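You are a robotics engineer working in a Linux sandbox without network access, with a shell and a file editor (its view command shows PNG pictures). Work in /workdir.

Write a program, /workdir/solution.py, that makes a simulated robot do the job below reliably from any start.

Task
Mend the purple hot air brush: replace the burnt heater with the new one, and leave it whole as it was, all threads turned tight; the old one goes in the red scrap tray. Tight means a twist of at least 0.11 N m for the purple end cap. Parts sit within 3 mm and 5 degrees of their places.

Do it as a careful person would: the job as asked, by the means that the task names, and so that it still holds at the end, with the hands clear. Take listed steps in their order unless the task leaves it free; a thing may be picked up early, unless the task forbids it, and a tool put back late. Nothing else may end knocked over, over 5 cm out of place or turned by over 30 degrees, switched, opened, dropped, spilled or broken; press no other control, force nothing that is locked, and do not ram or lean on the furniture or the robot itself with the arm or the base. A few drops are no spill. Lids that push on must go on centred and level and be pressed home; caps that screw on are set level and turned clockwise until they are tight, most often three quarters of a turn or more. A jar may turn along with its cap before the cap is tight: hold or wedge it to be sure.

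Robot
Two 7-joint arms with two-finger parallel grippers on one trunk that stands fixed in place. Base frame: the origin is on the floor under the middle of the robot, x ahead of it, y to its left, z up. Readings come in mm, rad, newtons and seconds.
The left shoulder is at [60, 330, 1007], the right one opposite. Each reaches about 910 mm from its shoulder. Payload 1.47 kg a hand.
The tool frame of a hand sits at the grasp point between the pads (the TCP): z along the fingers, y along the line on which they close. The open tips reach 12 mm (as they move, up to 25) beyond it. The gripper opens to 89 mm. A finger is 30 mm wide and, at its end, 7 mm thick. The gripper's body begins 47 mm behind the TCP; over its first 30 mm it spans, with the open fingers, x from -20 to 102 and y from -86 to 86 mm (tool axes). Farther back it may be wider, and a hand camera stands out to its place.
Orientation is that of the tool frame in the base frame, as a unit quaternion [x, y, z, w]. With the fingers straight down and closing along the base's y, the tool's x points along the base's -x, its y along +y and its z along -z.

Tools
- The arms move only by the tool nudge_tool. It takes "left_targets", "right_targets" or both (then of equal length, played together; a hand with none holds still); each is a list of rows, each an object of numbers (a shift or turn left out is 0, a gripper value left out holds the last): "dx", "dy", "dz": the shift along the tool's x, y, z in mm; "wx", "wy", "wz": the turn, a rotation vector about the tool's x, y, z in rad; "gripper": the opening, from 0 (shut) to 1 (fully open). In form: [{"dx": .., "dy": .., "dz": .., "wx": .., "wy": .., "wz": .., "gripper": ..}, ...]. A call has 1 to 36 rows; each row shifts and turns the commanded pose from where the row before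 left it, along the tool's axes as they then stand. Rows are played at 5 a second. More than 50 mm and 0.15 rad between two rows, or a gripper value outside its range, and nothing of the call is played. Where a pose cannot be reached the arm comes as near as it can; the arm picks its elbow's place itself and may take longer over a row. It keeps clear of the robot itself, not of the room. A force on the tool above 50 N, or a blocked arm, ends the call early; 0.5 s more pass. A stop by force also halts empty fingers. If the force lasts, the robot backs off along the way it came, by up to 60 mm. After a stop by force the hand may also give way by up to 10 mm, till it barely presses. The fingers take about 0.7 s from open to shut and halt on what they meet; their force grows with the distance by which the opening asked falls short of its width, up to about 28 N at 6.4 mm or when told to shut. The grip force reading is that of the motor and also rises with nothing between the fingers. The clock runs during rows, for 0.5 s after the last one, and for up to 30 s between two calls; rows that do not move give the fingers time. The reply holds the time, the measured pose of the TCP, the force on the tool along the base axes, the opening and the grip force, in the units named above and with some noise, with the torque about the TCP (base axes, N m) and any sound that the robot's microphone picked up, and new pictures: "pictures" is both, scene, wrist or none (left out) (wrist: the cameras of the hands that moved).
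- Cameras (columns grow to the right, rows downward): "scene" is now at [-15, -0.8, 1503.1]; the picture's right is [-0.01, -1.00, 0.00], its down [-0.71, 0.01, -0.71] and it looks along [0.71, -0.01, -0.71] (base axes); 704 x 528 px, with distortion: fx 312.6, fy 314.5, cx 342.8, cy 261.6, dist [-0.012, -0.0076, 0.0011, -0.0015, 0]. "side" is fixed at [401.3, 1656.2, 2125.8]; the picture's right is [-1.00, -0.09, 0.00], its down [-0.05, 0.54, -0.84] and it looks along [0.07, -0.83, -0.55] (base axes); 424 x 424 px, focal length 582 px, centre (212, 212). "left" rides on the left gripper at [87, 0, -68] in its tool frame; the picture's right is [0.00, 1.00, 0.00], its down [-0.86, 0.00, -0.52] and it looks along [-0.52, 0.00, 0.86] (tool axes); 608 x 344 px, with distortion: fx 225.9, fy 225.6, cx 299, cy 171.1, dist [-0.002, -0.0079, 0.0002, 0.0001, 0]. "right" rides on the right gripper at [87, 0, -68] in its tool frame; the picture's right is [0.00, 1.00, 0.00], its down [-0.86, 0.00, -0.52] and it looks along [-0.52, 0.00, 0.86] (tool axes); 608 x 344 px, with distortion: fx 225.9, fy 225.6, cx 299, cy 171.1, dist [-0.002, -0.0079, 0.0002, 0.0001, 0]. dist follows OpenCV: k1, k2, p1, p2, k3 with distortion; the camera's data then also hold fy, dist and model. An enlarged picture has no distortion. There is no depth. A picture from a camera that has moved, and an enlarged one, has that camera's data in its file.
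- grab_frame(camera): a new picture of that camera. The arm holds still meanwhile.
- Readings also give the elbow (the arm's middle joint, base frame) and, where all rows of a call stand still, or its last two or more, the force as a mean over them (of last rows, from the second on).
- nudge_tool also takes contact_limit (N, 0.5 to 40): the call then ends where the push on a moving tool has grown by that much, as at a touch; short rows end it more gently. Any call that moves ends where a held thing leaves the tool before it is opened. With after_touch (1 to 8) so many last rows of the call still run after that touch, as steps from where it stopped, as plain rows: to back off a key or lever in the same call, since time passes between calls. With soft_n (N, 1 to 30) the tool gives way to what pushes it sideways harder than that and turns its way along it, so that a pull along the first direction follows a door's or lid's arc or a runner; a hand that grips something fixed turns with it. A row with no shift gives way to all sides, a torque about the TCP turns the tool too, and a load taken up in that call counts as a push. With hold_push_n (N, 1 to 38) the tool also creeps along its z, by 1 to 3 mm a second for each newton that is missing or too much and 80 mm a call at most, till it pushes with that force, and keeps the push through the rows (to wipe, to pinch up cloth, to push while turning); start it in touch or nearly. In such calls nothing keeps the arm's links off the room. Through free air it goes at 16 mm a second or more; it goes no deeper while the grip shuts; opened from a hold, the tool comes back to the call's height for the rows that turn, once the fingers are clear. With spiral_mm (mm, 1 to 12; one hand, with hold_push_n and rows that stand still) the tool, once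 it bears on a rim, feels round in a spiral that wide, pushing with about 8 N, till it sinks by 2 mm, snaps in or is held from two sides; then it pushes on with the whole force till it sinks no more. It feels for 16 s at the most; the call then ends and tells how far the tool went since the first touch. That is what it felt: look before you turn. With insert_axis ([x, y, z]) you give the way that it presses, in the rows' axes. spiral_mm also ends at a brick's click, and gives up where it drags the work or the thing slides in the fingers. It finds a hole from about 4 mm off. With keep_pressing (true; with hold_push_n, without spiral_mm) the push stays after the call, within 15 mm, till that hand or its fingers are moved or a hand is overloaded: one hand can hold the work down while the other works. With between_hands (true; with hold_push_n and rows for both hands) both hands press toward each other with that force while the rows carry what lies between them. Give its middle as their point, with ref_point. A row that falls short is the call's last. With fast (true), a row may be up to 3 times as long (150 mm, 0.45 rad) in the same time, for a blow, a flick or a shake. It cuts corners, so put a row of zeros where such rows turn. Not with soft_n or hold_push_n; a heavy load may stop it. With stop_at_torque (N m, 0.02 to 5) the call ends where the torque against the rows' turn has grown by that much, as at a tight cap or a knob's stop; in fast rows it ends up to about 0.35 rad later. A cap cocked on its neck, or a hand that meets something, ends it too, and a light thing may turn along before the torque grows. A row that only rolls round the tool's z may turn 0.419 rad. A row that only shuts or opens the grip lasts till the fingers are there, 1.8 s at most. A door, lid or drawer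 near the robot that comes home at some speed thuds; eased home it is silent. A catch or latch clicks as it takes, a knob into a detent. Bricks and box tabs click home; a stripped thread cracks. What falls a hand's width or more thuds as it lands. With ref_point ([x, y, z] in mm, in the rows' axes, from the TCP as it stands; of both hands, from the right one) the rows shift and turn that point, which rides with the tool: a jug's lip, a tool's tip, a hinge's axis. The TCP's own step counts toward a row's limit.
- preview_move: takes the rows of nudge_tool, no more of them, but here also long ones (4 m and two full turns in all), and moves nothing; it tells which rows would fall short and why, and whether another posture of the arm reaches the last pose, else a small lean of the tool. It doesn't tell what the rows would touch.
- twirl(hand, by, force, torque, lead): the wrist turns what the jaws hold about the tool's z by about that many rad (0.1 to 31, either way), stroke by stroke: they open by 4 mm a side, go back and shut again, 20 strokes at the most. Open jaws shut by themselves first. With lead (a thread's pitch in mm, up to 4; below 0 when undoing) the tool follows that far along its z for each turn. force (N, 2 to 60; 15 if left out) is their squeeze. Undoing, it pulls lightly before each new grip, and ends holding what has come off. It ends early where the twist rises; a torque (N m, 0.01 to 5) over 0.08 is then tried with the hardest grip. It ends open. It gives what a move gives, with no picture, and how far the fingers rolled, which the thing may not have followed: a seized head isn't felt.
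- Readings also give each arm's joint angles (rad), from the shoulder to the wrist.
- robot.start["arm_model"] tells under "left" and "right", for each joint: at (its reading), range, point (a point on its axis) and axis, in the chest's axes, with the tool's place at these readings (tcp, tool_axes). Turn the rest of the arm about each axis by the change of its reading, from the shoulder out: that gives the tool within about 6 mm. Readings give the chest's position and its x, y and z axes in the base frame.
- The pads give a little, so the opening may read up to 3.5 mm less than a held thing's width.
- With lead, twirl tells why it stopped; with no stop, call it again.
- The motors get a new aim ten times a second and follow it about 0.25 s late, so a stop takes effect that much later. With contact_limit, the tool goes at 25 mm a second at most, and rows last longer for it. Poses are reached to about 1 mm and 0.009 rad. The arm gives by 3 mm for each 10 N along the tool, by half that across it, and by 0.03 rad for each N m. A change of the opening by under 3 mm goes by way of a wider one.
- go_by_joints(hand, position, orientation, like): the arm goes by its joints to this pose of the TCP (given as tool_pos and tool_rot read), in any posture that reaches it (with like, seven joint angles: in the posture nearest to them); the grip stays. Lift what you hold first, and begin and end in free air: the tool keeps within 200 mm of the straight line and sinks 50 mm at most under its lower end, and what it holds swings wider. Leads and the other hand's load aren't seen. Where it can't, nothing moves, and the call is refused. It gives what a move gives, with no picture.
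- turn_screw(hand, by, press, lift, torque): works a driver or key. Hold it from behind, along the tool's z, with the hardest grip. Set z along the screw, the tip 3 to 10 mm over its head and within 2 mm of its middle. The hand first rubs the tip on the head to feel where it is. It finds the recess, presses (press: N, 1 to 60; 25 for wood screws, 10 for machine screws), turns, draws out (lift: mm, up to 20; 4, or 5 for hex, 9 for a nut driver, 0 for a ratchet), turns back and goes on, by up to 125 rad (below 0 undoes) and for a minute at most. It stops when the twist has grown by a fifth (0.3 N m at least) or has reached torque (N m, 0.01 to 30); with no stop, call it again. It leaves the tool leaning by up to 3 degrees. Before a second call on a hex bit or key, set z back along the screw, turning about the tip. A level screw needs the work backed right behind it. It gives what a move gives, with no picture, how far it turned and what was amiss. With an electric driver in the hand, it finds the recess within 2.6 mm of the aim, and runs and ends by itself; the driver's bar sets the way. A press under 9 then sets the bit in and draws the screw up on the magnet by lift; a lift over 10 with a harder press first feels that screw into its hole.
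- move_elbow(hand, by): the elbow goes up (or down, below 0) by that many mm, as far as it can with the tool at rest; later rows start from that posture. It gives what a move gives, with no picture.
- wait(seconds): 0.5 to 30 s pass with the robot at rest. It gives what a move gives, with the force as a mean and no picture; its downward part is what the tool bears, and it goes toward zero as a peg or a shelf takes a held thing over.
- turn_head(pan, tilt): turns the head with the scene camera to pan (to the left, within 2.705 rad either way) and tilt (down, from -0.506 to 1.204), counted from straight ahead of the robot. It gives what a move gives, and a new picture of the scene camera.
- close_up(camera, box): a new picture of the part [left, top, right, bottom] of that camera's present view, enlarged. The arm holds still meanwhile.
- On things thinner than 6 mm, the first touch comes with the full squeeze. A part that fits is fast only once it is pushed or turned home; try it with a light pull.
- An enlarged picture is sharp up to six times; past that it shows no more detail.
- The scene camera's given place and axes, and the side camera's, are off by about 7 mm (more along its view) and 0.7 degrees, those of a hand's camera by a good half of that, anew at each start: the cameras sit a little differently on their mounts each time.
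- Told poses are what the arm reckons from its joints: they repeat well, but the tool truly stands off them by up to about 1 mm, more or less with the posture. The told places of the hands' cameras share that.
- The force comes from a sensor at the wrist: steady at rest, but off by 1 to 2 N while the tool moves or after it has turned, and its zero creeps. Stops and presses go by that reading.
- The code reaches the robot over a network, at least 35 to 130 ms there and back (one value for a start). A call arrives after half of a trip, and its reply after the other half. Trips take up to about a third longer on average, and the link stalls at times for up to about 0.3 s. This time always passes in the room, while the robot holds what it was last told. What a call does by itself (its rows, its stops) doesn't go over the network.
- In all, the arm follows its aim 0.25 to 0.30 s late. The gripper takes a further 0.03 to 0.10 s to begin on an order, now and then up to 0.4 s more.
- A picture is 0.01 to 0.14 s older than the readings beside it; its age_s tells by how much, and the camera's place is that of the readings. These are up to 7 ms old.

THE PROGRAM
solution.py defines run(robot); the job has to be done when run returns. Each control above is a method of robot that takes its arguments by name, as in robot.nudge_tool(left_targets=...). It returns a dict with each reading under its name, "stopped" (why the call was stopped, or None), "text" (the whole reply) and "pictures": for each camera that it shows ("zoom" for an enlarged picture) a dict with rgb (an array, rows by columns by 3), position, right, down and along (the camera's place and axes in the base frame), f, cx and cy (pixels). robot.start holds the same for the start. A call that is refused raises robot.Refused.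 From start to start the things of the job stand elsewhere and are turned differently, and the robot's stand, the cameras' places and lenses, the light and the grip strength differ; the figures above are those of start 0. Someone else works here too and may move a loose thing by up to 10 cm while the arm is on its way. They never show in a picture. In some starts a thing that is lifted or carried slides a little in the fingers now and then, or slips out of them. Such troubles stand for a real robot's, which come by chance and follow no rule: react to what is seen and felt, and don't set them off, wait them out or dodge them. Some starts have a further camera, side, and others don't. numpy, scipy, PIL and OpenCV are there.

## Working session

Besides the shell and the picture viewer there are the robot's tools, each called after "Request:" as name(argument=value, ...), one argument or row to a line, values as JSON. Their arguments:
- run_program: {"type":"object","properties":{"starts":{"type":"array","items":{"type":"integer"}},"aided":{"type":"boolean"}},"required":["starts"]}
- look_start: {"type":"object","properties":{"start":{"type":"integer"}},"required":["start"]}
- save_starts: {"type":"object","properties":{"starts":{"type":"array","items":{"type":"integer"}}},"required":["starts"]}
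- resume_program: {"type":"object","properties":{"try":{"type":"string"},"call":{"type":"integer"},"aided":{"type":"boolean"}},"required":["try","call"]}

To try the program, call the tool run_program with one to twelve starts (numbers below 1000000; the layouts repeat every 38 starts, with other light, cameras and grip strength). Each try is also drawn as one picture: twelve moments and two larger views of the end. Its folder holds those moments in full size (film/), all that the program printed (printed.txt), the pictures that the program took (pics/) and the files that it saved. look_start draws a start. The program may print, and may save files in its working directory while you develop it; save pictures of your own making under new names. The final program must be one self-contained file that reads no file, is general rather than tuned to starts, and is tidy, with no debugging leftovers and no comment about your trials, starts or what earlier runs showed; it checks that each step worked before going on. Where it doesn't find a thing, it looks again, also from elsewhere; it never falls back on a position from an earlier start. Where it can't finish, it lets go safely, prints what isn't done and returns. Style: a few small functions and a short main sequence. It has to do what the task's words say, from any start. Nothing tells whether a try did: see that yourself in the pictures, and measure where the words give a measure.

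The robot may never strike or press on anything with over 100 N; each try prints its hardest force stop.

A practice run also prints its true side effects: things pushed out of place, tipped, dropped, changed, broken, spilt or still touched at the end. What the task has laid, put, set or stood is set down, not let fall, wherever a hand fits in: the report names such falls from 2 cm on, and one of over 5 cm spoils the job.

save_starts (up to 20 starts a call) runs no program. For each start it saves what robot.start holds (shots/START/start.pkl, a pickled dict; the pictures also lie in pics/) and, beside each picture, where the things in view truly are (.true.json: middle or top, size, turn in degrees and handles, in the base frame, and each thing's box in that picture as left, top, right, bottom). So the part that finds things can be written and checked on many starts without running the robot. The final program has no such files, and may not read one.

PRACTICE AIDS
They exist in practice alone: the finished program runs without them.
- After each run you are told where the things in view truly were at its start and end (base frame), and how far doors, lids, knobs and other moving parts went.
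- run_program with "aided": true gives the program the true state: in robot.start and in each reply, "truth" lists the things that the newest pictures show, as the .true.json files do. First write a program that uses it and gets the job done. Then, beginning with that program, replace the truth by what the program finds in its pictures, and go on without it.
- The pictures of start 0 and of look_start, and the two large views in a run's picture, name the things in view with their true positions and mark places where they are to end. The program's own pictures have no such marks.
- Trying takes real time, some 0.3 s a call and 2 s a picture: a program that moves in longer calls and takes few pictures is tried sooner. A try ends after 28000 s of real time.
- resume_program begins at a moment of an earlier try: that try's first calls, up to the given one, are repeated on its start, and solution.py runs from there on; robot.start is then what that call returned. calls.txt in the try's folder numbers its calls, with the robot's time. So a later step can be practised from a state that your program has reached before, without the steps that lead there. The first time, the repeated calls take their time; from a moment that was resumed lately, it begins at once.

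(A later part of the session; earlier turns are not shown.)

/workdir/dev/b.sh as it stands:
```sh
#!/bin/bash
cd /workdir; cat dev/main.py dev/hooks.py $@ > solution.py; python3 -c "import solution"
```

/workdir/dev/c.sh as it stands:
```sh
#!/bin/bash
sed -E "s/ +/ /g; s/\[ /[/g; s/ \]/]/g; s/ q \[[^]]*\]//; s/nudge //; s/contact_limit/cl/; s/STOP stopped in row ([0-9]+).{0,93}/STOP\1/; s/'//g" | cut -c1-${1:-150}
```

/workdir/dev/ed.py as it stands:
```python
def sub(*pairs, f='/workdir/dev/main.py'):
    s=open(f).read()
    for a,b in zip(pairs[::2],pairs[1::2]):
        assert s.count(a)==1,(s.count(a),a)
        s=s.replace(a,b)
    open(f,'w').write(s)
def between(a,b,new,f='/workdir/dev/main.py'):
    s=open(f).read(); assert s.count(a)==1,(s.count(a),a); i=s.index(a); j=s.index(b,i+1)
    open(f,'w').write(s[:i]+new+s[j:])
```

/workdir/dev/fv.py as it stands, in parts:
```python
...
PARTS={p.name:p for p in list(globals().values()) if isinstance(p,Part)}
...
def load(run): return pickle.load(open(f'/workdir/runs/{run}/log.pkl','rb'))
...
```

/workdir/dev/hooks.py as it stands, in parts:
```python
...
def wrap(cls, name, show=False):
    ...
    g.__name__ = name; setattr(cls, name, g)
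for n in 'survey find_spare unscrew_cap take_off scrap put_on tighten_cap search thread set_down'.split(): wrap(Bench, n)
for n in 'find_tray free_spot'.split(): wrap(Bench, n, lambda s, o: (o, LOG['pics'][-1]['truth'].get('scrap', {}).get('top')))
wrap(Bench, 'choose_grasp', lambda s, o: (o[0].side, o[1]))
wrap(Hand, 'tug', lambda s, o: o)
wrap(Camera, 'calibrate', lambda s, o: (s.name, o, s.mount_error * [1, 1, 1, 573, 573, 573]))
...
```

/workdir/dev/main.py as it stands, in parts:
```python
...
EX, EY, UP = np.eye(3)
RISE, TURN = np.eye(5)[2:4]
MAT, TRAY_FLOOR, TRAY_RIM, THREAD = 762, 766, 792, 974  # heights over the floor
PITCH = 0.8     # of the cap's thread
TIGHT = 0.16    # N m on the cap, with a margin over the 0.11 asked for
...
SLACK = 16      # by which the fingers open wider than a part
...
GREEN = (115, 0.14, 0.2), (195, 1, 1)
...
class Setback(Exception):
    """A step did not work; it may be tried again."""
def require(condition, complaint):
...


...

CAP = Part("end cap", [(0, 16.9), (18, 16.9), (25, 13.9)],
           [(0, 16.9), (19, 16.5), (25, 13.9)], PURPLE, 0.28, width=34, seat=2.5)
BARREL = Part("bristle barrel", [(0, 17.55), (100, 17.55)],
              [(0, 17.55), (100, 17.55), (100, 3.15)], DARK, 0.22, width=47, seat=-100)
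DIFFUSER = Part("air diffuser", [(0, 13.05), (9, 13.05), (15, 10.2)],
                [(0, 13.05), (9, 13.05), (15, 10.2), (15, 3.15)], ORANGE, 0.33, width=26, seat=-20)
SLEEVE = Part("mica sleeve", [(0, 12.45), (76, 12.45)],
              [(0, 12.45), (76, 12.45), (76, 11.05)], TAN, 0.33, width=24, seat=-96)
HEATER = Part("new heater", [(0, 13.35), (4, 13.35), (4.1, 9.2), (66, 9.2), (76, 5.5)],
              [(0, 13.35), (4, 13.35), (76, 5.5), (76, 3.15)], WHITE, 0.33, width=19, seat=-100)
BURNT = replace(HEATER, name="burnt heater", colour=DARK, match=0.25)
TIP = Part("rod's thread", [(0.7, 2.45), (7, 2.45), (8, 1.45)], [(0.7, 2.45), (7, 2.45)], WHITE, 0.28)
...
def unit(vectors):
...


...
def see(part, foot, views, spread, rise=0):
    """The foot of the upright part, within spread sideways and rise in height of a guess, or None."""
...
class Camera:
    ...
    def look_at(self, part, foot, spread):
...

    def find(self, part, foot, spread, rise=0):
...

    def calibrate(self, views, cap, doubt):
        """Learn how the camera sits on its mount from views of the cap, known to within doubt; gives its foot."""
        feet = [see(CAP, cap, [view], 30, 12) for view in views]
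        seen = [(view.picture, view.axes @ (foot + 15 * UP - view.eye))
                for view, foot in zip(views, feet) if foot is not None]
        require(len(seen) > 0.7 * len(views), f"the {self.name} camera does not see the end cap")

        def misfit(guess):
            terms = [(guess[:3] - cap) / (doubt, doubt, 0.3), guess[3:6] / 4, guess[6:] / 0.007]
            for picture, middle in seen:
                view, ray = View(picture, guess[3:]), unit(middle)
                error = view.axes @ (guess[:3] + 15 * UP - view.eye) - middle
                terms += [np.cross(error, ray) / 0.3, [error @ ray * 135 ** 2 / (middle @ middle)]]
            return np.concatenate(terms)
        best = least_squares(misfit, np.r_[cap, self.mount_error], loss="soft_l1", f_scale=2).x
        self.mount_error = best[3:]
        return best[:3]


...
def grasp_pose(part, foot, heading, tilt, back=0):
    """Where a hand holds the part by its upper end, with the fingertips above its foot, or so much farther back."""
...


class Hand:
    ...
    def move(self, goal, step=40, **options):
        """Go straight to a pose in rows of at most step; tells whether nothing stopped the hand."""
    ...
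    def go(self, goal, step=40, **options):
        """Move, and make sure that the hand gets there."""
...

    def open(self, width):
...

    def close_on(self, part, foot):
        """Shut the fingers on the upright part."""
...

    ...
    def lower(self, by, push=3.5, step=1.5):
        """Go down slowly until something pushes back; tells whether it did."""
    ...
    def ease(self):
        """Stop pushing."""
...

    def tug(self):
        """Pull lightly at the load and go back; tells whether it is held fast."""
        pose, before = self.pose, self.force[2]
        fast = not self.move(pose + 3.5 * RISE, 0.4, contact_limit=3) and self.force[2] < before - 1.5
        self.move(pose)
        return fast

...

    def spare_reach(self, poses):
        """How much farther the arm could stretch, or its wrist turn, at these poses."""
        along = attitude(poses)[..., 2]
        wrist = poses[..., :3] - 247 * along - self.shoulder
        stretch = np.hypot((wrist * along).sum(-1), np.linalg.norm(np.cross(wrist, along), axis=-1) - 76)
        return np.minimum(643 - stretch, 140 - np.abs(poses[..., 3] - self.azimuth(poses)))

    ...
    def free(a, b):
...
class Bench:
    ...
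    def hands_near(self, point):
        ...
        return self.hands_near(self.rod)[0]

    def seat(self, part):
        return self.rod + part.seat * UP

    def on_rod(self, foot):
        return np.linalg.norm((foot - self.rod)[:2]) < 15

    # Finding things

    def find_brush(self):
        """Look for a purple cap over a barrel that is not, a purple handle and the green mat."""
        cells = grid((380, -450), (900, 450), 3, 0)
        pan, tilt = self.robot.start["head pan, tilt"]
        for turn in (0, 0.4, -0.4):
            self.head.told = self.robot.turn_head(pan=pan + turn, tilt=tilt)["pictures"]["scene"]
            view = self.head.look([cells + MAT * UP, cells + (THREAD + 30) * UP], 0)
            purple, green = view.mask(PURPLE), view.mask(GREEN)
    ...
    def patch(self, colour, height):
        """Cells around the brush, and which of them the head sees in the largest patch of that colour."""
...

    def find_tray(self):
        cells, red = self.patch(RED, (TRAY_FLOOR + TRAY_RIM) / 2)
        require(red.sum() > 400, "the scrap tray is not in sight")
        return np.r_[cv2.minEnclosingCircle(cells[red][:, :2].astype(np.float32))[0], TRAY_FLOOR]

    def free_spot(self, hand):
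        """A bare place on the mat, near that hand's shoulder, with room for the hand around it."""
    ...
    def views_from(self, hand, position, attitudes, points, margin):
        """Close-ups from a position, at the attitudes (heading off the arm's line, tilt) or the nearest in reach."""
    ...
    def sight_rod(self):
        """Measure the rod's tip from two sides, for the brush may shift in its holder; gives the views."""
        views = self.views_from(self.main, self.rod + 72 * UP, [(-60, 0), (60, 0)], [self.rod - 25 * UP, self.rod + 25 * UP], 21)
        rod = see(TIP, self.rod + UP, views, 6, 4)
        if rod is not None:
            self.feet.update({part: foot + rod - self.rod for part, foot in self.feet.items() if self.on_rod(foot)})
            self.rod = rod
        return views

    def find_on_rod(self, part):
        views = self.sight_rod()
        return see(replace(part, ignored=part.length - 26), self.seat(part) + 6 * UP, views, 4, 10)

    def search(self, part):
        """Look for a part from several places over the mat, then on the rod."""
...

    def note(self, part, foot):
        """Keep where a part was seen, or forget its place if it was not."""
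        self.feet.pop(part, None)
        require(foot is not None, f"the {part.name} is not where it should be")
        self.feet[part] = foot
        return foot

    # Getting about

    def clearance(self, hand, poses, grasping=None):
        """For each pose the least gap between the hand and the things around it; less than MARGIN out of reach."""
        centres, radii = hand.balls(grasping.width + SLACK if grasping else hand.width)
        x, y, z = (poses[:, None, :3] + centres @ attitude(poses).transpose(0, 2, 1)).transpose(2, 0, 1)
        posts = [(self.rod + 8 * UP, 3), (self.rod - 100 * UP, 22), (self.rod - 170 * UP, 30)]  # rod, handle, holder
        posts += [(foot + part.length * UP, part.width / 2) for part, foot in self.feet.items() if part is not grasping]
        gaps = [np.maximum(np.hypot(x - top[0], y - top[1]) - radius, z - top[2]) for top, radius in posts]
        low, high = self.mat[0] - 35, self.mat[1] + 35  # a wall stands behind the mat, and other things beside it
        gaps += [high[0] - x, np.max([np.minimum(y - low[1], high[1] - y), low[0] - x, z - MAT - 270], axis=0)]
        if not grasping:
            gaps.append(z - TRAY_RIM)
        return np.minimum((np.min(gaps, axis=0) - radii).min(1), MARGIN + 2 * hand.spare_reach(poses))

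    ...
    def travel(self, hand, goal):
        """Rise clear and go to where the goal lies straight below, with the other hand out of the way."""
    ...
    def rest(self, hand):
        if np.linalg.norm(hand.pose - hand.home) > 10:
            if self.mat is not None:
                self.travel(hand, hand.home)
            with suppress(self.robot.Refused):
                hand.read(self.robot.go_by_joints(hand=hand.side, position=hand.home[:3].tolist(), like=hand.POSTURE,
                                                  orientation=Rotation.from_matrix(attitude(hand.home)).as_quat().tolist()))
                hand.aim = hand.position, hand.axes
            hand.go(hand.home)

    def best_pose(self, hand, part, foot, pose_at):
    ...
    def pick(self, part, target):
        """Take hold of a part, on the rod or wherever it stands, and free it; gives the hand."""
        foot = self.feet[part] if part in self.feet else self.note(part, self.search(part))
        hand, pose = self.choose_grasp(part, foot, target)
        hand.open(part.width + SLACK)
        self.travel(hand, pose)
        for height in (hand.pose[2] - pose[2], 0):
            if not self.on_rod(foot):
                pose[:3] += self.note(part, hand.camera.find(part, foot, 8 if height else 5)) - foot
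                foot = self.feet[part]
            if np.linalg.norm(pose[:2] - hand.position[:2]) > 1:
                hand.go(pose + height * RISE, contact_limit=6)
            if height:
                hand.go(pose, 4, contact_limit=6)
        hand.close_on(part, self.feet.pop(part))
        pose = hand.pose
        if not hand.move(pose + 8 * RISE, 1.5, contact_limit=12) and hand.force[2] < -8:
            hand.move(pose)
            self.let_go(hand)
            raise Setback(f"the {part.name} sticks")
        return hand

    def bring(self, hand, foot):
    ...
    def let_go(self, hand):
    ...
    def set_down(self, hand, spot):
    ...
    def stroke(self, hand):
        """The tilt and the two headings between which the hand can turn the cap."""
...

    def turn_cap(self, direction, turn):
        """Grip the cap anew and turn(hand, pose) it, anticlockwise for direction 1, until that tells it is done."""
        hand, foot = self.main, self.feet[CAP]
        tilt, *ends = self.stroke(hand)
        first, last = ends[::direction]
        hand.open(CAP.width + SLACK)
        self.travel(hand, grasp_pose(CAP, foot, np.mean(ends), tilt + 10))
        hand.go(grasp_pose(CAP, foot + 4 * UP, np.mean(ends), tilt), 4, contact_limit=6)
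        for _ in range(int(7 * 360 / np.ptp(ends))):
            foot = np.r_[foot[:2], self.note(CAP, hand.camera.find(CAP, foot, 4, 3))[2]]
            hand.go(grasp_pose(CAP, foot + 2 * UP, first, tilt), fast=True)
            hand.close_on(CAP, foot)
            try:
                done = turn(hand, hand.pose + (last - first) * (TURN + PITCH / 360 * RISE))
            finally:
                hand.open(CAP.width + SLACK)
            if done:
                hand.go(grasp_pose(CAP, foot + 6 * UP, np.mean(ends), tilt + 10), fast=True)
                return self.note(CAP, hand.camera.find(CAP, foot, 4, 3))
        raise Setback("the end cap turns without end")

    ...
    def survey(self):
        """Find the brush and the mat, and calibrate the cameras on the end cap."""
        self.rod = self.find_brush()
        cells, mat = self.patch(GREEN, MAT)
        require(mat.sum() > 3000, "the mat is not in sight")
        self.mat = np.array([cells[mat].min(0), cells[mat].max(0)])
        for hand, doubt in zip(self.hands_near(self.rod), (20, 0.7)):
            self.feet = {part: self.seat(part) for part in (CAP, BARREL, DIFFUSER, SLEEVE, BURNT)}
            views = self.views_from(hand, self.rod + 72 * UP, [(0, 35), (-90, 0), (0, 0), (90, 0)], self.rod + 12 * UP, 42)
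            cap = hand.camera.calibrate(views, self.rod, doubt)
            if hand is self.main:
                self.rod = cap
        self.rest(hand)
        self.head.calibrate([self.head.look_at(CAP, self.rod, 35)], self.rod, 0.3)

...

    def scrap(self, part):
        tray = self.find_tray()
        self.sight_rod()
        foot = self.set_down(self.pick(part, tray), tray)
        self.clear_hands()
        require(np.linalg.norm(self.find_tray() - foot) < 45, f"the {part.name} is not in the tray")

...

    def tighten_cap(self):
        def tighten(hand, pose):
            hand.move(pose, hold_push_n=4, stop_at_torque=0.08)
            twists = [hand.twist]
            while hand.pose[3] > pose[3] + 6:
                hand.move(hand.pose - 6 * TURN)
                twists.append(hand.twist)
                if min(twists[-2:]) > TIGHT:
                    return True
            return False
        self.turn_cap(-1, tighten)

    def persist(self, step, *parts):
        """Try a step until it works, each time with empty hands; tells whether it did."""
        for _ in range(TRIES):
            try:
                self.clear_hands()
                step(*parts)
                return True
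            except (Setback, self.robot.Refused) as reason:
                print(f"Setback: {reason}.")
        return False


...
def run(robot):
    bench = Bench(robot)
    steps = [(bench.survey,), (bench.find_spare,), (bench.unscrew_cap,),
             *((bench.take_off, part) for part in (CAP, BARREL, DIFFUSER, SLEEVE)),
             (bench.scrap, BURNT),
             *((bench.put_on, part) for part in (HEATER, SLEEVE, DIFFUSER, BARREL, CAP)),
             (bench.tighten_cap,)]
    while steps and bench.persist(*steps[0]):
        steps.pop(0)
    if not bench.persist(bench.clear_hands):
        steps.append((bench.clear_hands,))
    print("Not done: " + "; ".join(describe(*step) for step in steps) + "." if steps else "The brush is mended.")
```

View /workdir/dev/m.png

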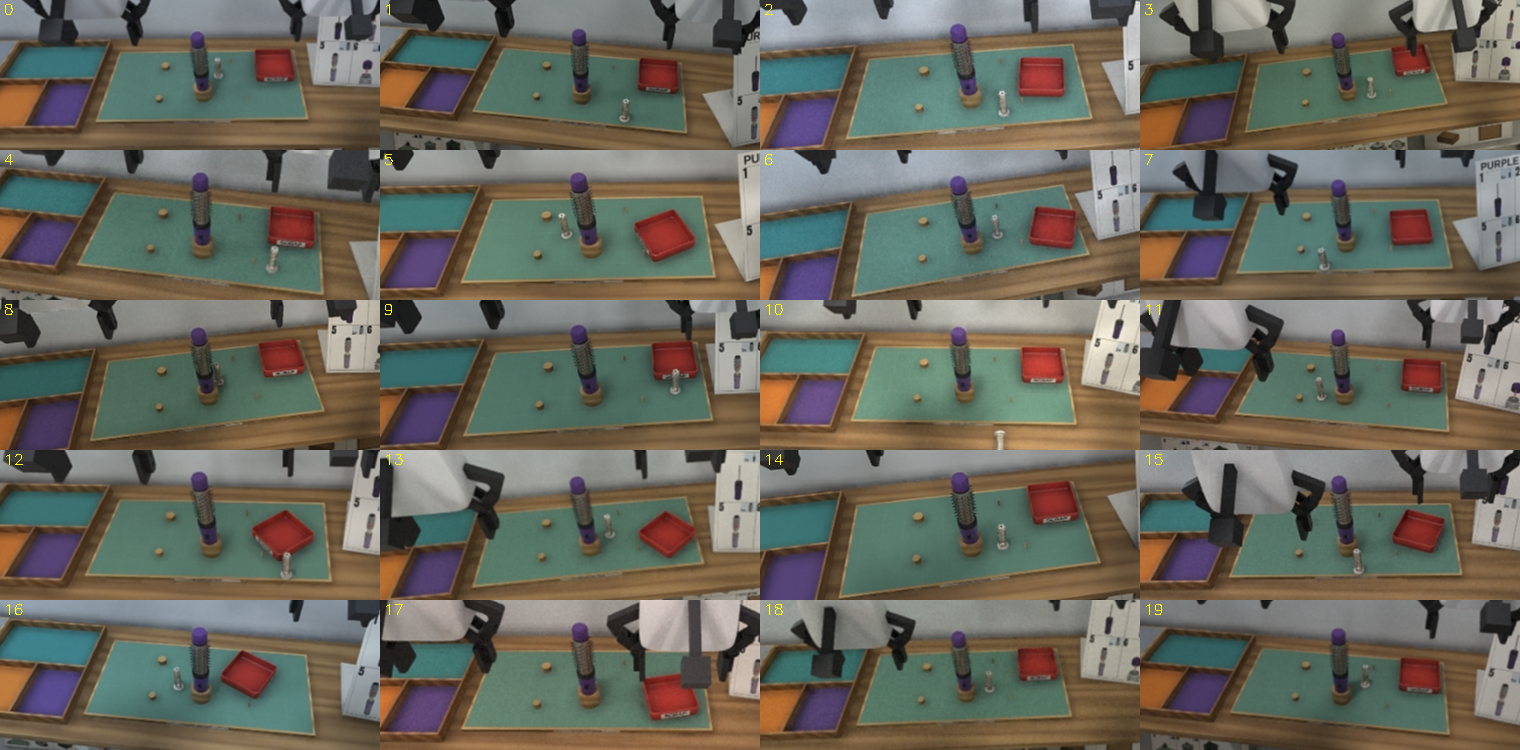

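```bash
cd /workdir; cat > /tmp/e.py <<'EOF'
import sys; sys.path.insert(0,'/workdir/dev')
from ed import *
between('    def tug(self):','    def spare_reach','''    def lift(self, by, pull):
        """Raise the load unless that takes more than the pull; tells whether it came free."""
        return self.move(self.pose + 8 * RISE, pull / 7, contact_limit=pull) and \\
            self.move(self.pose + max(by - 8, 0) * RISE, 5, contact_limit=pull)

    def press_home(self):
        """Press the load into its catch; where no snap is heard, try it with a pull."""
        self.lower(10, 8, 0.7)
        self.ease()
        if not self.latched:
            require(not self.lift(8, 3), f"the {self.load.name} has not snapped in")
            self.lower(10, 8, 0.7)
            self.ease()

''')
sub('''        gaps += [high[0] - x, np.max([np.minimum(y - low[1], high[1] - y), low[0] - x, z - MAT - 270], axis=0)]''',
'''        gaps += [high[0] - x, np.max([y - low[1], low[0] - x, z - MAT - 270], axis=0)]''',
'a wall stands behind the mat, and other things beside it','a wall stands behind the mat, the leaflet to its right',
'''            hand.go(hand.home)
''','''            hand.go(hand.home, contact_limit=15)  # a guarded move also zeroes the force sensor
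''',
'see(CAP, cap, [view], 30, 12)','see(CAP, cap, [view], 20, 12)',
'''        pose = hand.pose
        if not hand.move(pose + 8 * RISE, 1.5, contact_limit=12) and hand.force[2] < -8:
            hand.move(pose)
            self.let_go(hand)
            raise Setback(f"the {part.name} sticks")
        return hand
''','''        require(self.draw_off(hand), f"the {part.name} sticks")
        return hand

    def draw_off(self, hand, pull=12):
        """Lift the load, and clear of the rod if it is on it; tells whether it came free."""
        return hand.lift(self.on_rod(hand.foot) * (self.rod[2] + TIP.length + 8 - hand.foot[2]), pull)
''',
'''        foot = self.feet[part] if part in self.feet else self.note(part, self.search(part))
''','''        foot = self.locate(part)
''',
'''    # Getting about
''','''    def locate(self, part):
        return self.feet[part] if part in self.feet else self.note(part, self.search(part))

    # Getting about
''',
'''    def find_tray(self):''','''    def find_mat(self):
        cells, green = self.patch(GREEN, MAT)
        require(green.sum() > 3000, "the mat is not in sight")
        return np.array([cells[green].min(0), cells[green].max(0)])

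    def find_tray(self):''',
'see(TIP, self.rod + UP, views, 6, 4)','see(TIP, self.rod + 2 * UP, views, 6, 5)',
'(bench.find_spare,), (bench.unscrew_cap,),','(bench.locate, HEATER),',
'''        return see(replace(part, ignored=part.length - 26), self.seat(part) + 6 * UP, views, 4, 10)''',
'''        return see(replace(part, ignored=part.length - 26, match=0.22), self.seat(part) + 6 * UP, views, 4, 10)''',
)
between('    def turn_cap(self','    def scrap(self','''    def cap_grips(self, direction):
        """Grip the cap again and again; gives the poses to turn it to, anticlockwise for direction 1."""
        hand, foot = self.main, self.locate(CAP)
        tilt, *ends = self.stroke(hand)
        first, last = ends[::direction]
        hand.open(CAP.width + SLACK)
        self.travel(hand, grasp_pose(CAP, foot, np.mean(ends), tilt + 10))
        hand.go(grasp_pose(CAP, foot + 4 * UP, np.mean(ends), tilt), 4, contact_limit=6)
        for _ in range(int(7 * 360 / np.ptp(ends))):
            foot = np.r_[foot[:2], self.note(CAP, hand.camera.find(CAP, foot, 4, 3))[2]]
            hand.go(grasp_pose(CAP, foot + 2 * UP, first, tilt), fast=True)
            hand.close_on(CAP, foot)
            yield hand.pose + (last - first) * (TURN + PITCH / 360 * RISE)
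            hand.open(CAP.width + SLACK)
        raise Setback("the end cap turns without end")

    def unscrew_cap(self):
        """Turn the cap until it lifts off; gives the hand that holds it."""
        hand = self.main
        for pose in self.cap_grips(1):
            hand.move(pose, fast=True)
            if self.draw_off(hand, 6):
                del self.feet[CAP]
                return hand

    # The steps

    def clear_hands(self):
        """Stand whatever a hand still holds on the mat, and take the hands away."""
        for hand in self.hands:
            if hand.load and hand.width < hand.load.width - 8:
                hand.open(hand.load.width + SLACK)
            elif hand.load and self.draw_off(hand, 6):
                self.set_down(hand, self.free_spot(hand))
            elif hand.load:
                self.let_go(hand)
            self.rest(hand)

    def survey(self):
        """Find the brush and the mat, and calibrate the cameras on the end cap."""
        self.rod, self.mat = self.find_brush(), None
        self.mat = self.find_mat()
        self.feet = {part: self.seat(part) for part in (CAP, BARREL, DIFFUSER, SLEEVE, BURNT)}
        cap = see(CAP, self.rod, self.views_from(self.main, self.rod + 90 * UP, [(0, 35)], self.rod, 90), 66, 3)
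        require(cap is not None, "the end cap is not where the head saw it")
        self.shift_rod(cap)
        for hand, doubt in zip(self.hands_near(self.rod), (20, 0.7)):
            views = self.views_from(hand, self.rod + 72 * UP, [(0, 35), (-90, 0), (0, 0), (90, 0)], self.rod + 12 * UP, 36)
            cap = hand.camera.calibrate(views, self.rod, doubt)
            if hand is self.main:
                self.shift_rod(cap)
        self.rest(hand)
        self.head.calibrate([self.head.look_at(CAP, self.rod, 60)], self.rod, 0.3)
        self.mat = self.find_mat()

    def take_off(self, part):
        spot = self.free_spot(self.main)
        if self.on_rod(self.locate(part)):
            if part is not CAP:
                self.sight_rod()
            self.set_down(self.unscrew_cap() if part is CAP else self.pick(part, spot), spot)

''')
sub('''            self.feet.update({part: foot + rod - self.rod for part, foot in self.feet.items() if self.on_rod(foot)})
            self.rod = rod
        return views
''','''            self.shift_rod(rod)
        return views
''','''    # Finding things
''','''    def shift_rod(self, rod):
        self.feet.update({part: foot + rod - self.rod for part, foot in self.feet.items() if self.on_rod(foot)})
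        self.rod = rod

    # Finding things
''','''self.rod, self.mat = self.find_brush(), None''','self.rod = self.find_brush()',
'def calibrate(self, views, cap, doubt):','def calibrate(self, views, cap, doubt, spread=20):',
'see(CAP, cap, [view], 20, 12)','see(CAP, cap, [view], spread, 12)',
'self.rod, 60)], self.rod, 0.3)','self.rod, 40)], self.rod, 0.3, 66)',
)
between('    def tighten_cap(self','    def persist','''    def tighten_cap(self):
        """Run the cap down, then turn it in small steps until the twist holds."""
        hand = self.main
        for pose in self.cap_grips(-1):
            hand.move(pose, hold_push_n=4, stop_at_torque=0.08)
            twists = [hand.twist]
            while hand.pose[3] > pose[3] + 6 and min(twists[-2:]) < TIGHT:
                hand.move(hand.pose - 6 * TURN)
                twists.append(hand.twist)
            if min(twists[-2:]) > TIGHT:
                return self.let_go(hand)

''')
sub('twists = [hand.twist]','twists = [0]')
sub("find_spare unscrew_cap","unscrew_cap","wrap(Hand, 'tug'","wrap(Hand, 'lift'",f='/workdir/dev/hooks.py')
EOF
python3 /tmp/e.py && dev/b.sh; python3 - <<'EOF'
import pickle,numpy as np
np.set_printoptions(precision=2,suppress=True)
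s=pickle.load(open('/workdir/shots/0/start.pkl','rb')); m=s['arm_model']['left']; print(m if not isinstance(m,dict) else {k:(v if k!='joints' else [j['range'] for j in v]) for k,v in m.items()})
EOF
grep -v '^  m' runs/019_start46/printed.txt | grep -B1 -A4 "thread \[\]" | grep " f" | dev/c.sh 125 | head -8; grep -B4 -A2 spiral runs/019_start4[67]/printed.txt | cut -d: -f2- | cut -c20- | dev/c.sh 150
```

```text
{'at': [1.16448, -0.5229, -0.43738, 1.7654, -0.22131, 1.85022, -2.42356], 'range': [[-3.05433, 3.05433], [-2.02458, 2.05949], [-3.05433, 3.05433], [-0.05236, 3.15905], [-3.05433, 3.05433], [-1.65806, 3.10669], [-3.05433, 3.05433]], 'point': [[60.0, 330.0, 0.0], [60.0, 330.0, 0.0], [2.2, 464.4, 253.8], [38.9, 435.4, 277.6], [282.4, 245.5, 444.9], [282.4, 245.5, 444.9], [339.6, 195.5, 348.0]], 'axis': [[0.0, 0.0, -1.0], [0.9186, 0.3952, 0.0], [0.1974, -0.4588, -0.8664], [0.6872, 0.695, -0.2115], [-0.7241, 0.6318, -0.2764], [0.6576, 0.7534, -0.0006], [-0.0001, 0.0009, 1.0]], 'slides': [False, False, False, False, False, False, False], 'tcp': [339.7, 195.3, 198.2], 'tool_axes': [[-1.0, -0.0004, -0.0001], [-0.0004, 1.0, -0.0009], [0.0001, -0.0009, -1.0]]}
 f38 new heater l[47] k2 [620.4 8.1 762.] d [0.8 -1. 0.] lean 0.0 s 0.50 err [0.4 -0.9 0.] tilt 0 yaw -170.0
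 f39 new heater l[48] k2 [568.9 39.9 1007.9] d [0.7 -1.1 -0.] lean 0.0 s 0.39 err [0.8 -2.1 0.9] tilt 0 yaw 169.0
 f40 new heater l[48] k4 [565.9 43.5 1005.] d [-2.2 2.5 -2.9] lean 1.0 s 0.48 err [-2.6 2. -2.] tilt 0 yaw 169.0
 f41 new heater l[49] k2 [566.9 41.8 896.6] d [-0.7 0.3 0.] lean 0.0 s 0.42 err [0.9 -0.3 -0.4] tilt 2 yaw 169.0
 f42 new heater l[49] k4 [561.2 49.4 882.3] d [-6.5 7.9 -14.3] lean 8.3 s 0.38 err [-1.2 3.1 -15.1] tilt 2 yaw 169.0
 f47 mica sleeve l[55] k2 [684.5 110.8 762.] d [0.3 -0.6 0.] lean 0.0 s 0.44 err [-0.5 -0.2 0.] tilt 0 yaw -90.0
 f48 mica sleeve l[56] k2 [565.6 44.4 1009.7] d [-0.2 1.2 -0.] lean 0.0 s 0.32 err [0.7 0.5 1.7] tilt 2 yaw -90.0
 f49 mica sleeve l[56] k4 [564.3 44.2 1005.5] d [-1.6 1. -4.2] lean 1.6 s 0.45 err [-1.6 0.8 -2.5] tilt 2 yaw -90.0
9.1 -49.4 -10.] F [1.9 -0.8 -0.8] Tz 0.0 w 18.3 STOP17 
inted.txt- f41 new heater l[49] k2 [566.9 41.8 896.6] d [-0.7 0.3 0.] lean 0.0 s 0.42 err [0.9 -0.3 -0.4] tilt 2 yaw 169.0
inted.txt- f42 new heater l[49] k4 [561.2 49.4 882.3] d [-6.5 7.9 -14.3] lean 8.3 s 0.38 err [-1.2 3.1 -15.1] tilt 2 yaw 169.0
inted.txt- m[436.7] l n1 [566.7 42.4 970.8 -49.4 -9.9] F [2.7 -2.5 -1.7] Tz -0.02 w 18.3 
n3 {hold_push_n: 8, spiral_mm: 5} [567.7 41.6 952.4 -49.2 -9.8] F [1.9 -1. 0.] Tz 0.02 w 18.3 STOP3h [the left tool went since the first touch: [0.8, 
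inted.txt- m[441.1] l n1 [567.7 41.6 952.4 -49.2 -9.8] F [0.9 -0.6 0.6] Tz 0.01 w 18.3 
2.5 -49.2 -9.8] F [0.4 -0.2 0.5] Tz 0.01 w 18.3 STOP3i 

5.7 -20.3 20.] F [0.3 0. -1.] Tz -0.01 w 49.0 STOP22 
inted.txt- f63 bristle barrel l[71] k2 [567. 143.1 889.4] d [1. -0. -0.] lean 0.0 s 0.39 err [2. -0.1 0.4] tilt 0 yaw -90.0
inted.txt- f64 bristle barrel l[71] k4 [576.8 138.9 893.] d [10.8 -4.2 3.6] lean 5.3 s 0.40 err [7.5 -2.7 3.8] tilt 0 yaw -90.0
inted.txt- m[562.5] l n1 [565.7 142.6 988.1 -20.2 20.2] F [0.1 0.2 -1.1] Tz -0.01 w 49.0 
n3 {hold_push_n: 8, spiral_mm: 5} [569.5 146.3 975.9 -21.4 19.7] F [-5.3 -8. 8.1] Tz -0.01 w 49.0 [the left tool went since the first touch: [3.6, 3.8
inted.txt- m[580.9] l n1 [568.8 145.4 975.7 -20.9 20.1] F [2.4 -4.5 -0.2] Tz 0.03 w 49.0 
6. -21. 20.1] F [0.3 -2.6 0.4] Tz 0.0 w 49.0 STOP3i 
```

```bash
cd /workdir; cat > dev/t10.py <<'EOF'
from fv import *
import collections
R=collections.defaultdict(list)
for run in sorted(glob.glob('/workdir/runs/%s_*'%sys.argv[1])):
    run=run.split('/')[-1]; L=load(run)
    for i,f in enumerate(L['fits']):
        if len(f['freedoms'])!=4: continue
        part=PARTS[f['part']]; tr=L['pics'][f['ids'][0]]['truth'].get({'end cap':'purple end cap'}.get(part.name,part.name))
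        if not tr: continue
        ray=unit(np.array(tr['centre'])+(part.length/2)*UP-f['cams'][0][0]); k=L['fits'][i-1]
        e=[o[0]+o[1]*part.length/2-tr['centre'] for o in (k['out'],f['out'])]
        R[part.name].append((e[0]@ray,e[0][2],e[1]@ray,e[1][2],k['out'][2],f['out'][2],f['out'][2]-k['out'][2],np.degrees(np.arccos(f['out'][1][2])),tr['tilt']))
for k,v in R.items():
    v=np.array(v); print(k,len(v)); print('  mean',v.mean(0)); print('  sd  ',v.std(0)); print('  max ',v.max(0))
EOF
cd dev; python3 t10.py 019; cd ..; python3 dev/fv.py 380 5 019_start46:39,40,48,49 019_start47:63,64 $(python3 - <<'EOF'
import re
ids=[l.split()[0][1:] for l in open('/workdir/runs/019_start38/printed.txt') if ' k4 ' in l]
print('019_start38:'+','.join(ids[:4]))
EOF
)
```

```text
end cap 12
  mean [ 0.32 -0.39  0.81 -0.75  0.5   0.51  0.01  0.42  0.33]
  sd   [1.01 0.4  0.79 0.33 0.03 0.02 0.01 0.24 0.47]
  max  [ 2.93  0.5   2.57 -0.24  0.54  0.54  0.05  1.06  1.  ]
bristle barrel 13
  mean [-0.83  0.47  0.9  -0.46  0.36  0.38  0.02  3.22  0.08]
  sd   [1.02 0.86 3.42 1.63 0.03 0.01 0.02 2.73 0.27]
  max  [0.45 2.56 5.16 3.75 0.39 0.4  0.09 7.77 1.  ]
air diffuser 12
  mean [ 0.13 -0.21  2.06 -1.56  0.54  0.58  0.04  0.88  0.25]
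  sd   [0.67 0.63 0.85 0.42 0.04 0.01 0.03 0.42 0.43]
  max  [ 1.09  1.43  4.32 -0.93  0.6   0.6   0.12  1.42  1.  ]
mica sleeve 13
  mean [-0.4   0.31  2.27 -2.08  0.41  0.47  0.06  0.5   0.38]
  sd   [2.17 2.06 1.06 0.62 0.08 0.03 0.05 0.37 0.62]
  max  [ 2.65  6.91  5.37 -1.11  0.51  0.53  0.19  1.61  2.  ]
burnt heater 7
  mean [ 0.15 -0.41  3.04 -3.16  0.58  0.62  0.04  1.08  0.29]
  sd   [1.25 0.98 1.51 1.37 0.06 0.04 0.03 0.43 0.45]
  max  [ 1.8   1.83  5.47 -1.6   0.65  0.66  0.08  1.85  1.  ]
new heater 8
  mean [-0.28  0.    3.22 -3.37  0.42  0.42 -0.    3.4   0.62]
  sd   [0.97 0.56 5.79 6.01 0.03 0.05 0.05 3.28 0.7 ]
  max  [1.16 0.9  9.18 8.29 0.48 0.49 0.09 8.41 2.  ]
```

View /workdir/dev/m.png

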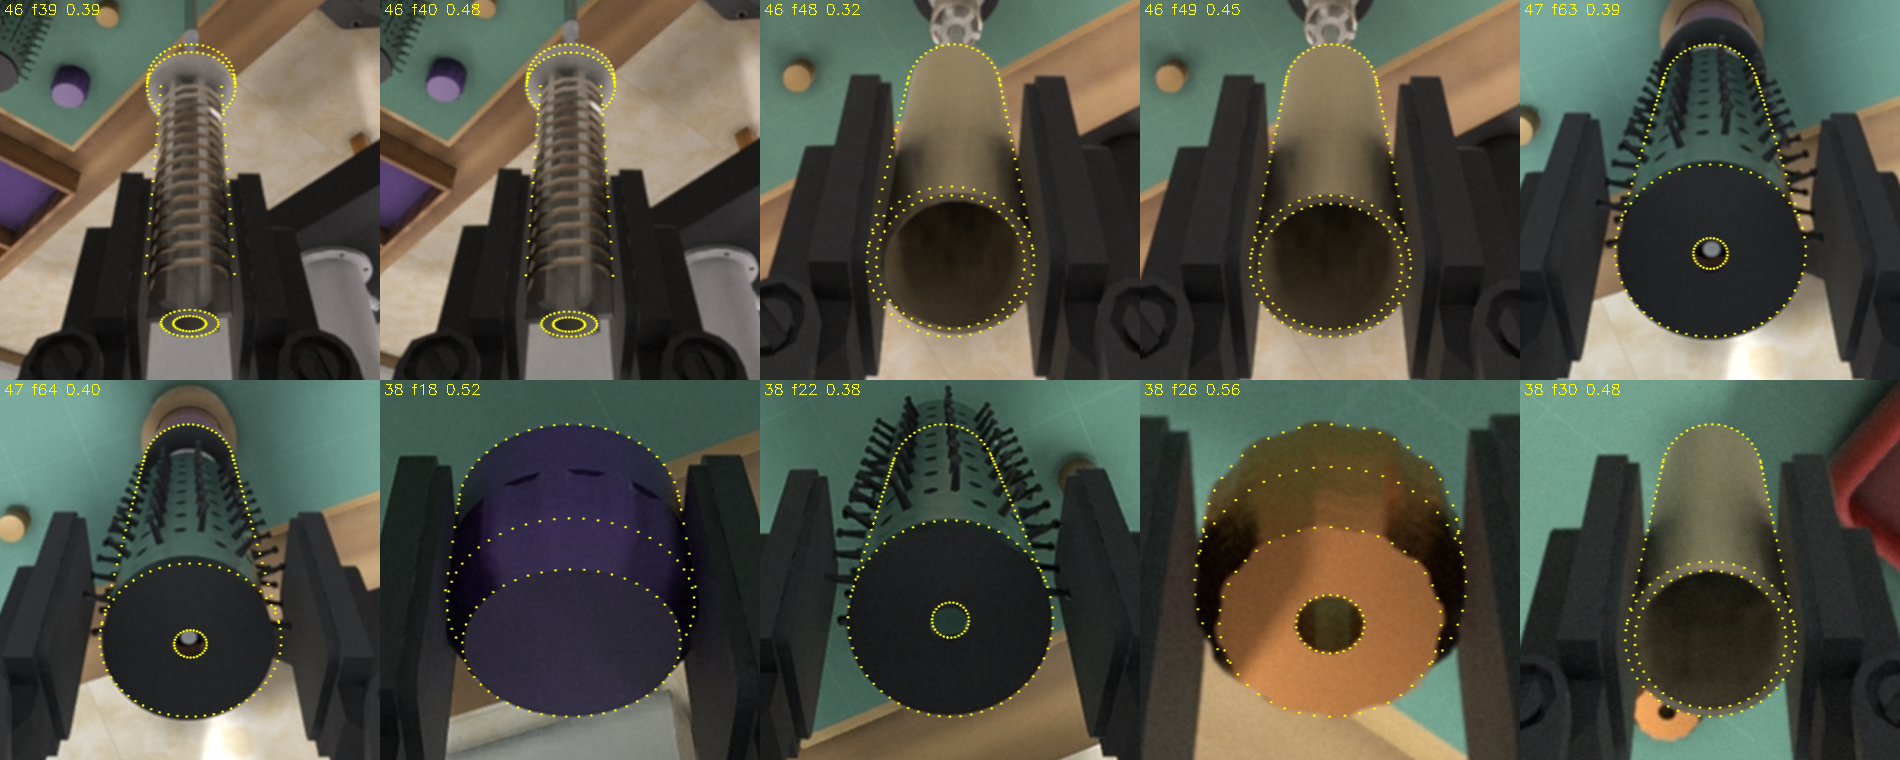

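```bash
cd /workdir; python3 - <<'EOF'
import sys; sys.path.insert(0,'/workdir/dev')
from ed import *
sub('[(0, 16.9), (18, 16.9), (25, 13.9)]','[(0, 17.1), (18, 17.1), (25, 14.1)]','[(0, 16.9), (19, 16.5), (25, 13.9)]','[(0, 17.1), (19, 16.7), (25, 14.1)]')
EOF
dev/b.sh; cat > dev/s.sh <<'EOF'
#!/bin/bash
for d in /workdir/runs/$1_*; do echo "== ${d##*_start} sp$(grep -c spiral $d/printed.txt)" $(grep -E "^(Setback|Not done|The brush|CRASH)" $d/printed.txt | sed 's/Setback: //; s/The brush is mended/OK/' | cut -c1-70 | uniq -c | sed -E 's/^ +1 //; s/^ +//' | tr '\n' '|'); done
EOF
chmod +x dev/s.sh
```

```text
(no output)
```

Request:
run_program(
  starts=[39,40,5,49,50,51,52,53,54,55,56,57],
  aided=true,
)

```text
start 39: the program ran to its end; ended at 1109 s after 578 calls; force stops 0; side effects: none; picture: runs/020_start39/film.png
truly, at the start (base frame, mm): bristle barrel middle [620.0, 140.0, 924.0], turned -90.0 degrees; new heater middle [557.0, 11.0, 800.0], turned 168.0 degrees; purple end cap middle [620.0, 140.0, 987.0], turned -90.0 degrees; scrap top [725.0, -80.0, 766.0], turned -90.0 degrees
truly, at the end (base frame, mm): bristle barrel middle [619.0, 142.0, 931.0], turned -93.0 degrees; new heater middle [619.0, 141.0, 920.0], turned 165.0 degrees; purple end cap middle [619.0, 142.0, 994.0], turned 21.0 degrees; burnt heater middle [721.0, -87.0, 804.0], turned -110.0 degrees; scrap top [724.0, -80.0, 766.0], turned -90.0 degrees; brush leaflet middle [665.0, -446.0, 883.0], turned -71.0 degrees

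start 40: the program ran to its end; ended at 773 s after 479 calls; force stops 0; side effects: none; picture: runs/020_start40/film.png
truly, at the start (base frame, mm): bristle barrel middle [620.0, 90.0, 924.0], turned -90.0 degrees; new heater middle [570.0, 8.0, 800.0], turned -144.0 degrees; purple end cap middle [620.0, 90.0, 987.0], turned -90.0 degrees; scrap top [671.0, -98.0, 766.0], turned -7.0 degrees
truly, at the end (base frame, mm): bristle barrel middle [620.0, 89.0, 931.0], turned -85.0 degrees; new heater middle [620.0, 90.0, 919.0], turned -149.0 degrees; purple end cap middle [573.0, 314.0, 774.0], turned 43.0 degrees; burnt heater middle [667.0, -99.0, 804.0], turned -91.0 degrees; scrap top [671.0, -98.0, 766.0], turned -7.0 degrees; brush leaflet middle [655.0, -496.0, 883.0], turned -85.0 degrees

start 5: the program ran to its end; ended at 1031 s after 556 calls; force stops 0; side effects: none; picture: runs/020_start5/film.png
truly, at the start (base frame, mm): bristle barrel middle [570.0, 140.0, 924.0], turned -90.0 degrees; new heater middle [619.0, 209.0, 800.0], turned -84.0 degrees; purple end cap middle [570.0, 140.0, 987.0], turned -90.0 degrees; scrap top [602.0, -42.0, 766.0], turned -155.0 degrees
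truly, at the end (base frame, mm): bristle barrel middle [573.0, 143.0, 931.0], turned -85.0 degrees; new heater middle [572.0, 142.0, 919.0], turned -54.0 degrees; purple end cap middle [526.0, 331.0, 774.0], turned 43.0 degrees; burnt heater middle [597.0, -46.0, 804.0], turned -90.0 degrees; scrap top [602.0, -42.0, 766.0], turned -155.0 degrees; brush leaflet middle [618.0, -410.0, 883.0], turned -75.0 degrees

start 49: the program ran to its end; ended at 740 s after 426 calls; force stops 0; side effects: none; picture: runs/020_start49/film.png
truly, at the start (base frame, mm): bristle barrel middle [670.0, 190.0, 924.0], turned -90.0 degrees; new heater middle [667.0, 258.0, 800.0], turned -45.0 degrees; purple end cap middle [670.0, 190.0, 987.0], turned -90.0 degrees; scrap top [775.0, -30.0, 766.0], turned -90.0 degrees
truly, at the end (base frame, mm): bristle barrel middle [668.0, 189.0, 931.0], turned -92.0 degrees; new heater middle [669.0, 190.0, 919.0], turned 9.0 degrees; purple end cap middle [668.0, 190.0, 993.0], turned 12.0 degrees; burnt heater middle [785.0, -31.0, 804.0], turned -127.0 degrees; scrap top [775.0, -30.0, 766.0], turned -90.0 degrees

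start 50: the program ran to its end; ended at 834 s after 489 calls; force stops 0; side effects: none; picture: runs/020_start50/film.png
truly, at the start (base frame, mm): bristle barrel middle [620.0, 190.0, 924.0], turned -90.0 degrees; new heater middle [546.0, -1.0, 800.0], turned 136.0 degrees; purple end cap middle [620.0, 190.0, 987.0], turned -90.0 degrees; scrap top [665.0, 10.0, 766.0], turned -140.0 degrees
truly, at the end (base frame, mm): mica sleeve middle [622.0, 193.0, 923.0], turned -91.0 degrees; air diffuser middle [674.0, 330.0, 769.0], turned -100.0 degrees; bristle barrel middle [664.0, 423.0, 812.0], turned -90.0 degrees; new heater middle [622.0, 192.0, 919.0], turned 135.0 degrees; purple end cap middle [586.0, 374.0, 774.0], turned 45.0 degrees; burnt heater middle [678.0, 14.0, 804.0], turned -87.0 degrees; scrap top [665.0, 10.0, 766.0], turned -140.0 degrees

start 51: the program ran to its end; ended at 344 s after 234 calls; force stops 0; side effects: none; picture: runs/020_start51/film.png
truly, at the start (base frame, mm): bristle barrel middle [670.0, 90.0, 924.0], turned -90.0 degrees; new heater middle [717.0, 37.0, 800.0], turned -121.0 degrees; purple end cap middle [670.0, 90.0, 987.0], turned -90.0 degrees; scrap top [687.0, -125.0, 766.0], turned 131.0 degrees
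truly, at the end (base frame, mm): mica sleeve middle [670.0, 90.0, 920.0], turned -90.0 degrees; air diffuser middle [670.0, 90.0, 966.0], turned -90.0 degrees; bristle barrel middle [715.0, 266.0, 812.0], turned -90.0 degrees; new heater middle [717.0, 37.0, 800.0], turned -121.0 degrees; purple end cap middle [636.0, 307.0, 774.0], turned 42.0 degrees; burnt heater middle [670.0, 90.0, 916.0], turned -90.0 degrees; scrap top [687.0, -125.0, 766.0], turned 131.0 degrees

start 52: the program ran to its end; ended at 914 s after 484 calls; force stops 0; side effects: none; picture: runs/020_start52/film.png
truly, at the start (base frame, mm): bristle barrel middle [520.0, 40.0, 924.0], turned -90.0 degrees; new heater middle [515.0, -35.0, 800.0], turned -158.0 degrees; purple end cap middle [520.0, 40.0, 987.0], turned -90.0 degrees; scrap top [625.0, -180.0, 766.0], turned -90.0 degrees; purple brush handle middle [519.0, 40.0, 872.0], turned -90.0 degrees; brush repair board middle [570.0, 40.0, 777.0], turned -90.0 degrees
truly, at the end (base frame, mm): bristle barrel middle [519.0, 42.0, 931.0], turned -95.0 degrees; new heater middle [519.0, 41.0, 919.0], turned 148.0 degrees; purple end cap middle [519.0, 42.0, 994.0], turned 23.0 degrees; burnt heater middle [625.0, -186.0, 804.0], turned -111.0 degrees; scrap top [625.0, -180.0, 766.0], turned -90.0 degrees; brush leaflet middle [578.0, -563.0, 883.0], turned -83.0 degrees

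start 53: the program ran to its end; ended at 66 s after 47 calls; force stops 0; side effects: none; picture: runs/020_start53/film.png
truly, at the start (base frame, mm): bristle barrel middle [670.0, 140.0, 924.0], turned -90.0 degrees; new heater middle [597.0, 107.0, 800.0], turned 95.0 degrees; purple end cap middle [670.0, 140.0, 987.0], turned -90.0 degrees; scrap top [726.0, -54.0, 766.0], turned 159.0 degrees
truly, at the end (base frame, mm): bristle barrel middle [670.0, 140.0, 924.0], turned -90.0 degrees; new heater middle [597.0, 107.0, 800.0], turned 95.0 degrees; purple end cap middle [670.0, 140.0, 987.0], turned -90.0 degrees; scrap top [726.0, -54.0, 766.0], turned 159.0 degrees

start 54: the program ran to its end; ended at 323 s after 226 calls; force stops 0; side effects: none; picture: runs/020_start54/film.png
truly, at the start (base frame, mm): bristle barrel middle [520.0, 90.0, 924.0], turned -90.0 degrees; new heater middle [544.0, 157.0, 800.0], turned 63.0 degrees; purple end cap middle [520.0, 90.0, 987.0], turned -90.0 degrees; scrap top [601.0, -35.0, 766.0], turned 151.0 degrees; purple brush handle middle [519.0, 90.0, 872.0], turned -90.0 degrees
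truly, at the end (base frame, mm): mica sleeve middle [520.0, 90.0, 920.0], turned -90.0 degrees; air diffuser middle [520.0, 89.0, 966.0], turned -90.0 degrees; bristle barrel middle [559.0, 273.0, 812.0], turned -88.0 degrees; new heater middle [544.0, 157.0, 800.0], turned 63.0 degrees; purple end cap middle [490.0, 318.0, 774.0], turned 44.0 degrees; burnt heater middle [520.0, 90.0, 916.0], turned -90.0 degrees; scrap top [601.0, -35.0, 766.0], turned 151.0 degrees; brush leaflet middle [576.0, -510.0, 883.0], turned -97.0 degrees

start 55: the program ran to its end; ended at 388 s after 238 calls; force stops 0; side effects: none; picture: runs/020_start55/film.png
truly, at the start (base frame, mm): bristle barrel middle [620.0, 140.0, 924.0], turned -90.0 degrees; new heater middle [676.0, 143.0, 800.0], turned -58.0 degrees; purple end cap middle [620.0, 140.0, 987.0], turned -90.0 degrees; scrap top [623.0, -61.0, 766.0], turned -79.0 degrees; purple brush handle middle [619.0, 140.0, 872.0], turned -90.0 degrees
truly, at the end (base frame, mm): mica sleeve middle [627.0, 152.0, 921.0], turned -78.0 degrees; air diffuser middle [667.0, 266.0, 769.0], turned -106.0 degrees; bristle barrel middle [664.0, 371.0, 812.0], turned 55.0 degrees; new heater middle [681.0, 154.0, 800.0], turned -58.0 degrees; purple end cap middle [580.0, 337.0, 774.0], turned -145.0 degrees; burnt heater middle [627.0, 152.0, 917.0], turned -90.0 degrees; scrap top [627.0, -50.0, 766.0], turned -79.0 degrees

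start 56: the program ran to its end; ended at 741 s after 417 calls; force stops 0; side effects: none; picture: runs/020_start56/film.png
truly, at the start (base frame, mm): bristle barrel middle [570.0, 90.0, 924.0], turned -90.0 degrees; new heater middle [589.0, 22.0, 800.0], turned -138.0 degrees; purple end cap middle [570.0, 90.0, 987.0], turned -90.0 degrees; scrap top [675.0, -130.0, 766.0], turned -90.0 degrees; purple brush handle middle [569.0, 90.0, 872.0], turned -90.0 degrees
truly, at the end (base frame, mm): bristle barrel middle [571.0, 90.0, 931.0], turned -90.0 degrees; new heater middle [571.0, 90.0, 919.0], turned 121.0 degrees; purple end cap middle [572.0, 90.0, 993.0], turned 20.0 degrees; burnt heater middle [673.0, -127.0, 804.0], turned -110.0 degrees; scrap top [675.0, -130.0, 766.0], turned -90.0 degrees

start 57: the program ran to its end; ended at 748 s after 421 calls; force stops 0; side effects: none; picture: runs/020_start57/film.png
truly, at the start (base frame, mm): bristle barrel middle [620.0, 140.0, 924.0], turned -90.0 degrees; new heater middle [680.0, 79.0, 800.0], turned -32.0 degrees; purple end cap middle [620.0, 140.0, 987.0], turned -90.0 degrees; scrap top [725.0, -80.0, 766.0], turned -90.0 degrees
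truly, at the end (base frame, mm): bristle barrel middle [619.0, 140.0, 931.0], turned -91.0 degrees; new heater middle [620.0, 140.0, 919.0], turned -119.0 degrees; purple end cap middle [620.0, 140.0, 993.0], turned 29.0 degrees; burnt heater middle [725.0, -76.0, 804.0], turned -110.0 degrees; scrap top [725.0, -80.0, 766.0], turned -90.0 degrees; brush leaflet middle [671.0, -458.0, 883.0], turned -100.0 degrees
```

```bash
cd /workdir; dev/s.sh 020
```

```text
== 39 sp12 the new heater does not go onto the rod.|the mica sleeve does not go onto the rod.|the mica sleeve is not on its seat.|OK.|
== 40 sp5 6 the end cap is not where it should be.|Not done: put on the end cap; tighten cap.|
== 49 sp0 OK.|
== 5 sp12 the end cap is not where it should be.|2 the new heater does not go onto the rod.|5 the end cap is not where it should be.|Not done: put on the end cap; tighten cap.|
== 50 sp3 the end cap is not where it should be.|the mica sleeve did not meet its seat.|2 the mica sleeve is not where it should be.|5 the air diffuser is not where it should be.|Not done: put on the air diffuser; put on the bristle barrel; put on t|
== 51 sp0 the end cap is not where it should be.|the bristle barrel is not where it should be.|4 the bristle barrel is not standing anywhere in sight.|Not done: take off the bristle barrel; take off the air diffuser; take|
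== 52 sp7 the new heater does not go onto the rod.|OK.|
== 53 sp0 5 the left hand cannot get a view.|Not done: locate the new heater; take off the end cap; take off the br|
== 54 sp0 the end cap is not where it should be.|the bristle barrel is not where it should be.|4 the bristle barrel is not standing anywhere in sight.|Not done: take off the bristle barrel; take off the air diffuser; take|
== 55 sp0 the end cap is not where it should be.|the left hand fell short.|5 the left hand was stopped on its way.|Not done: take off the mica sleeve; scrap the burnt heater; put on the|
== 56 sp0 OK.|
== 57 sp0 OK.|
```

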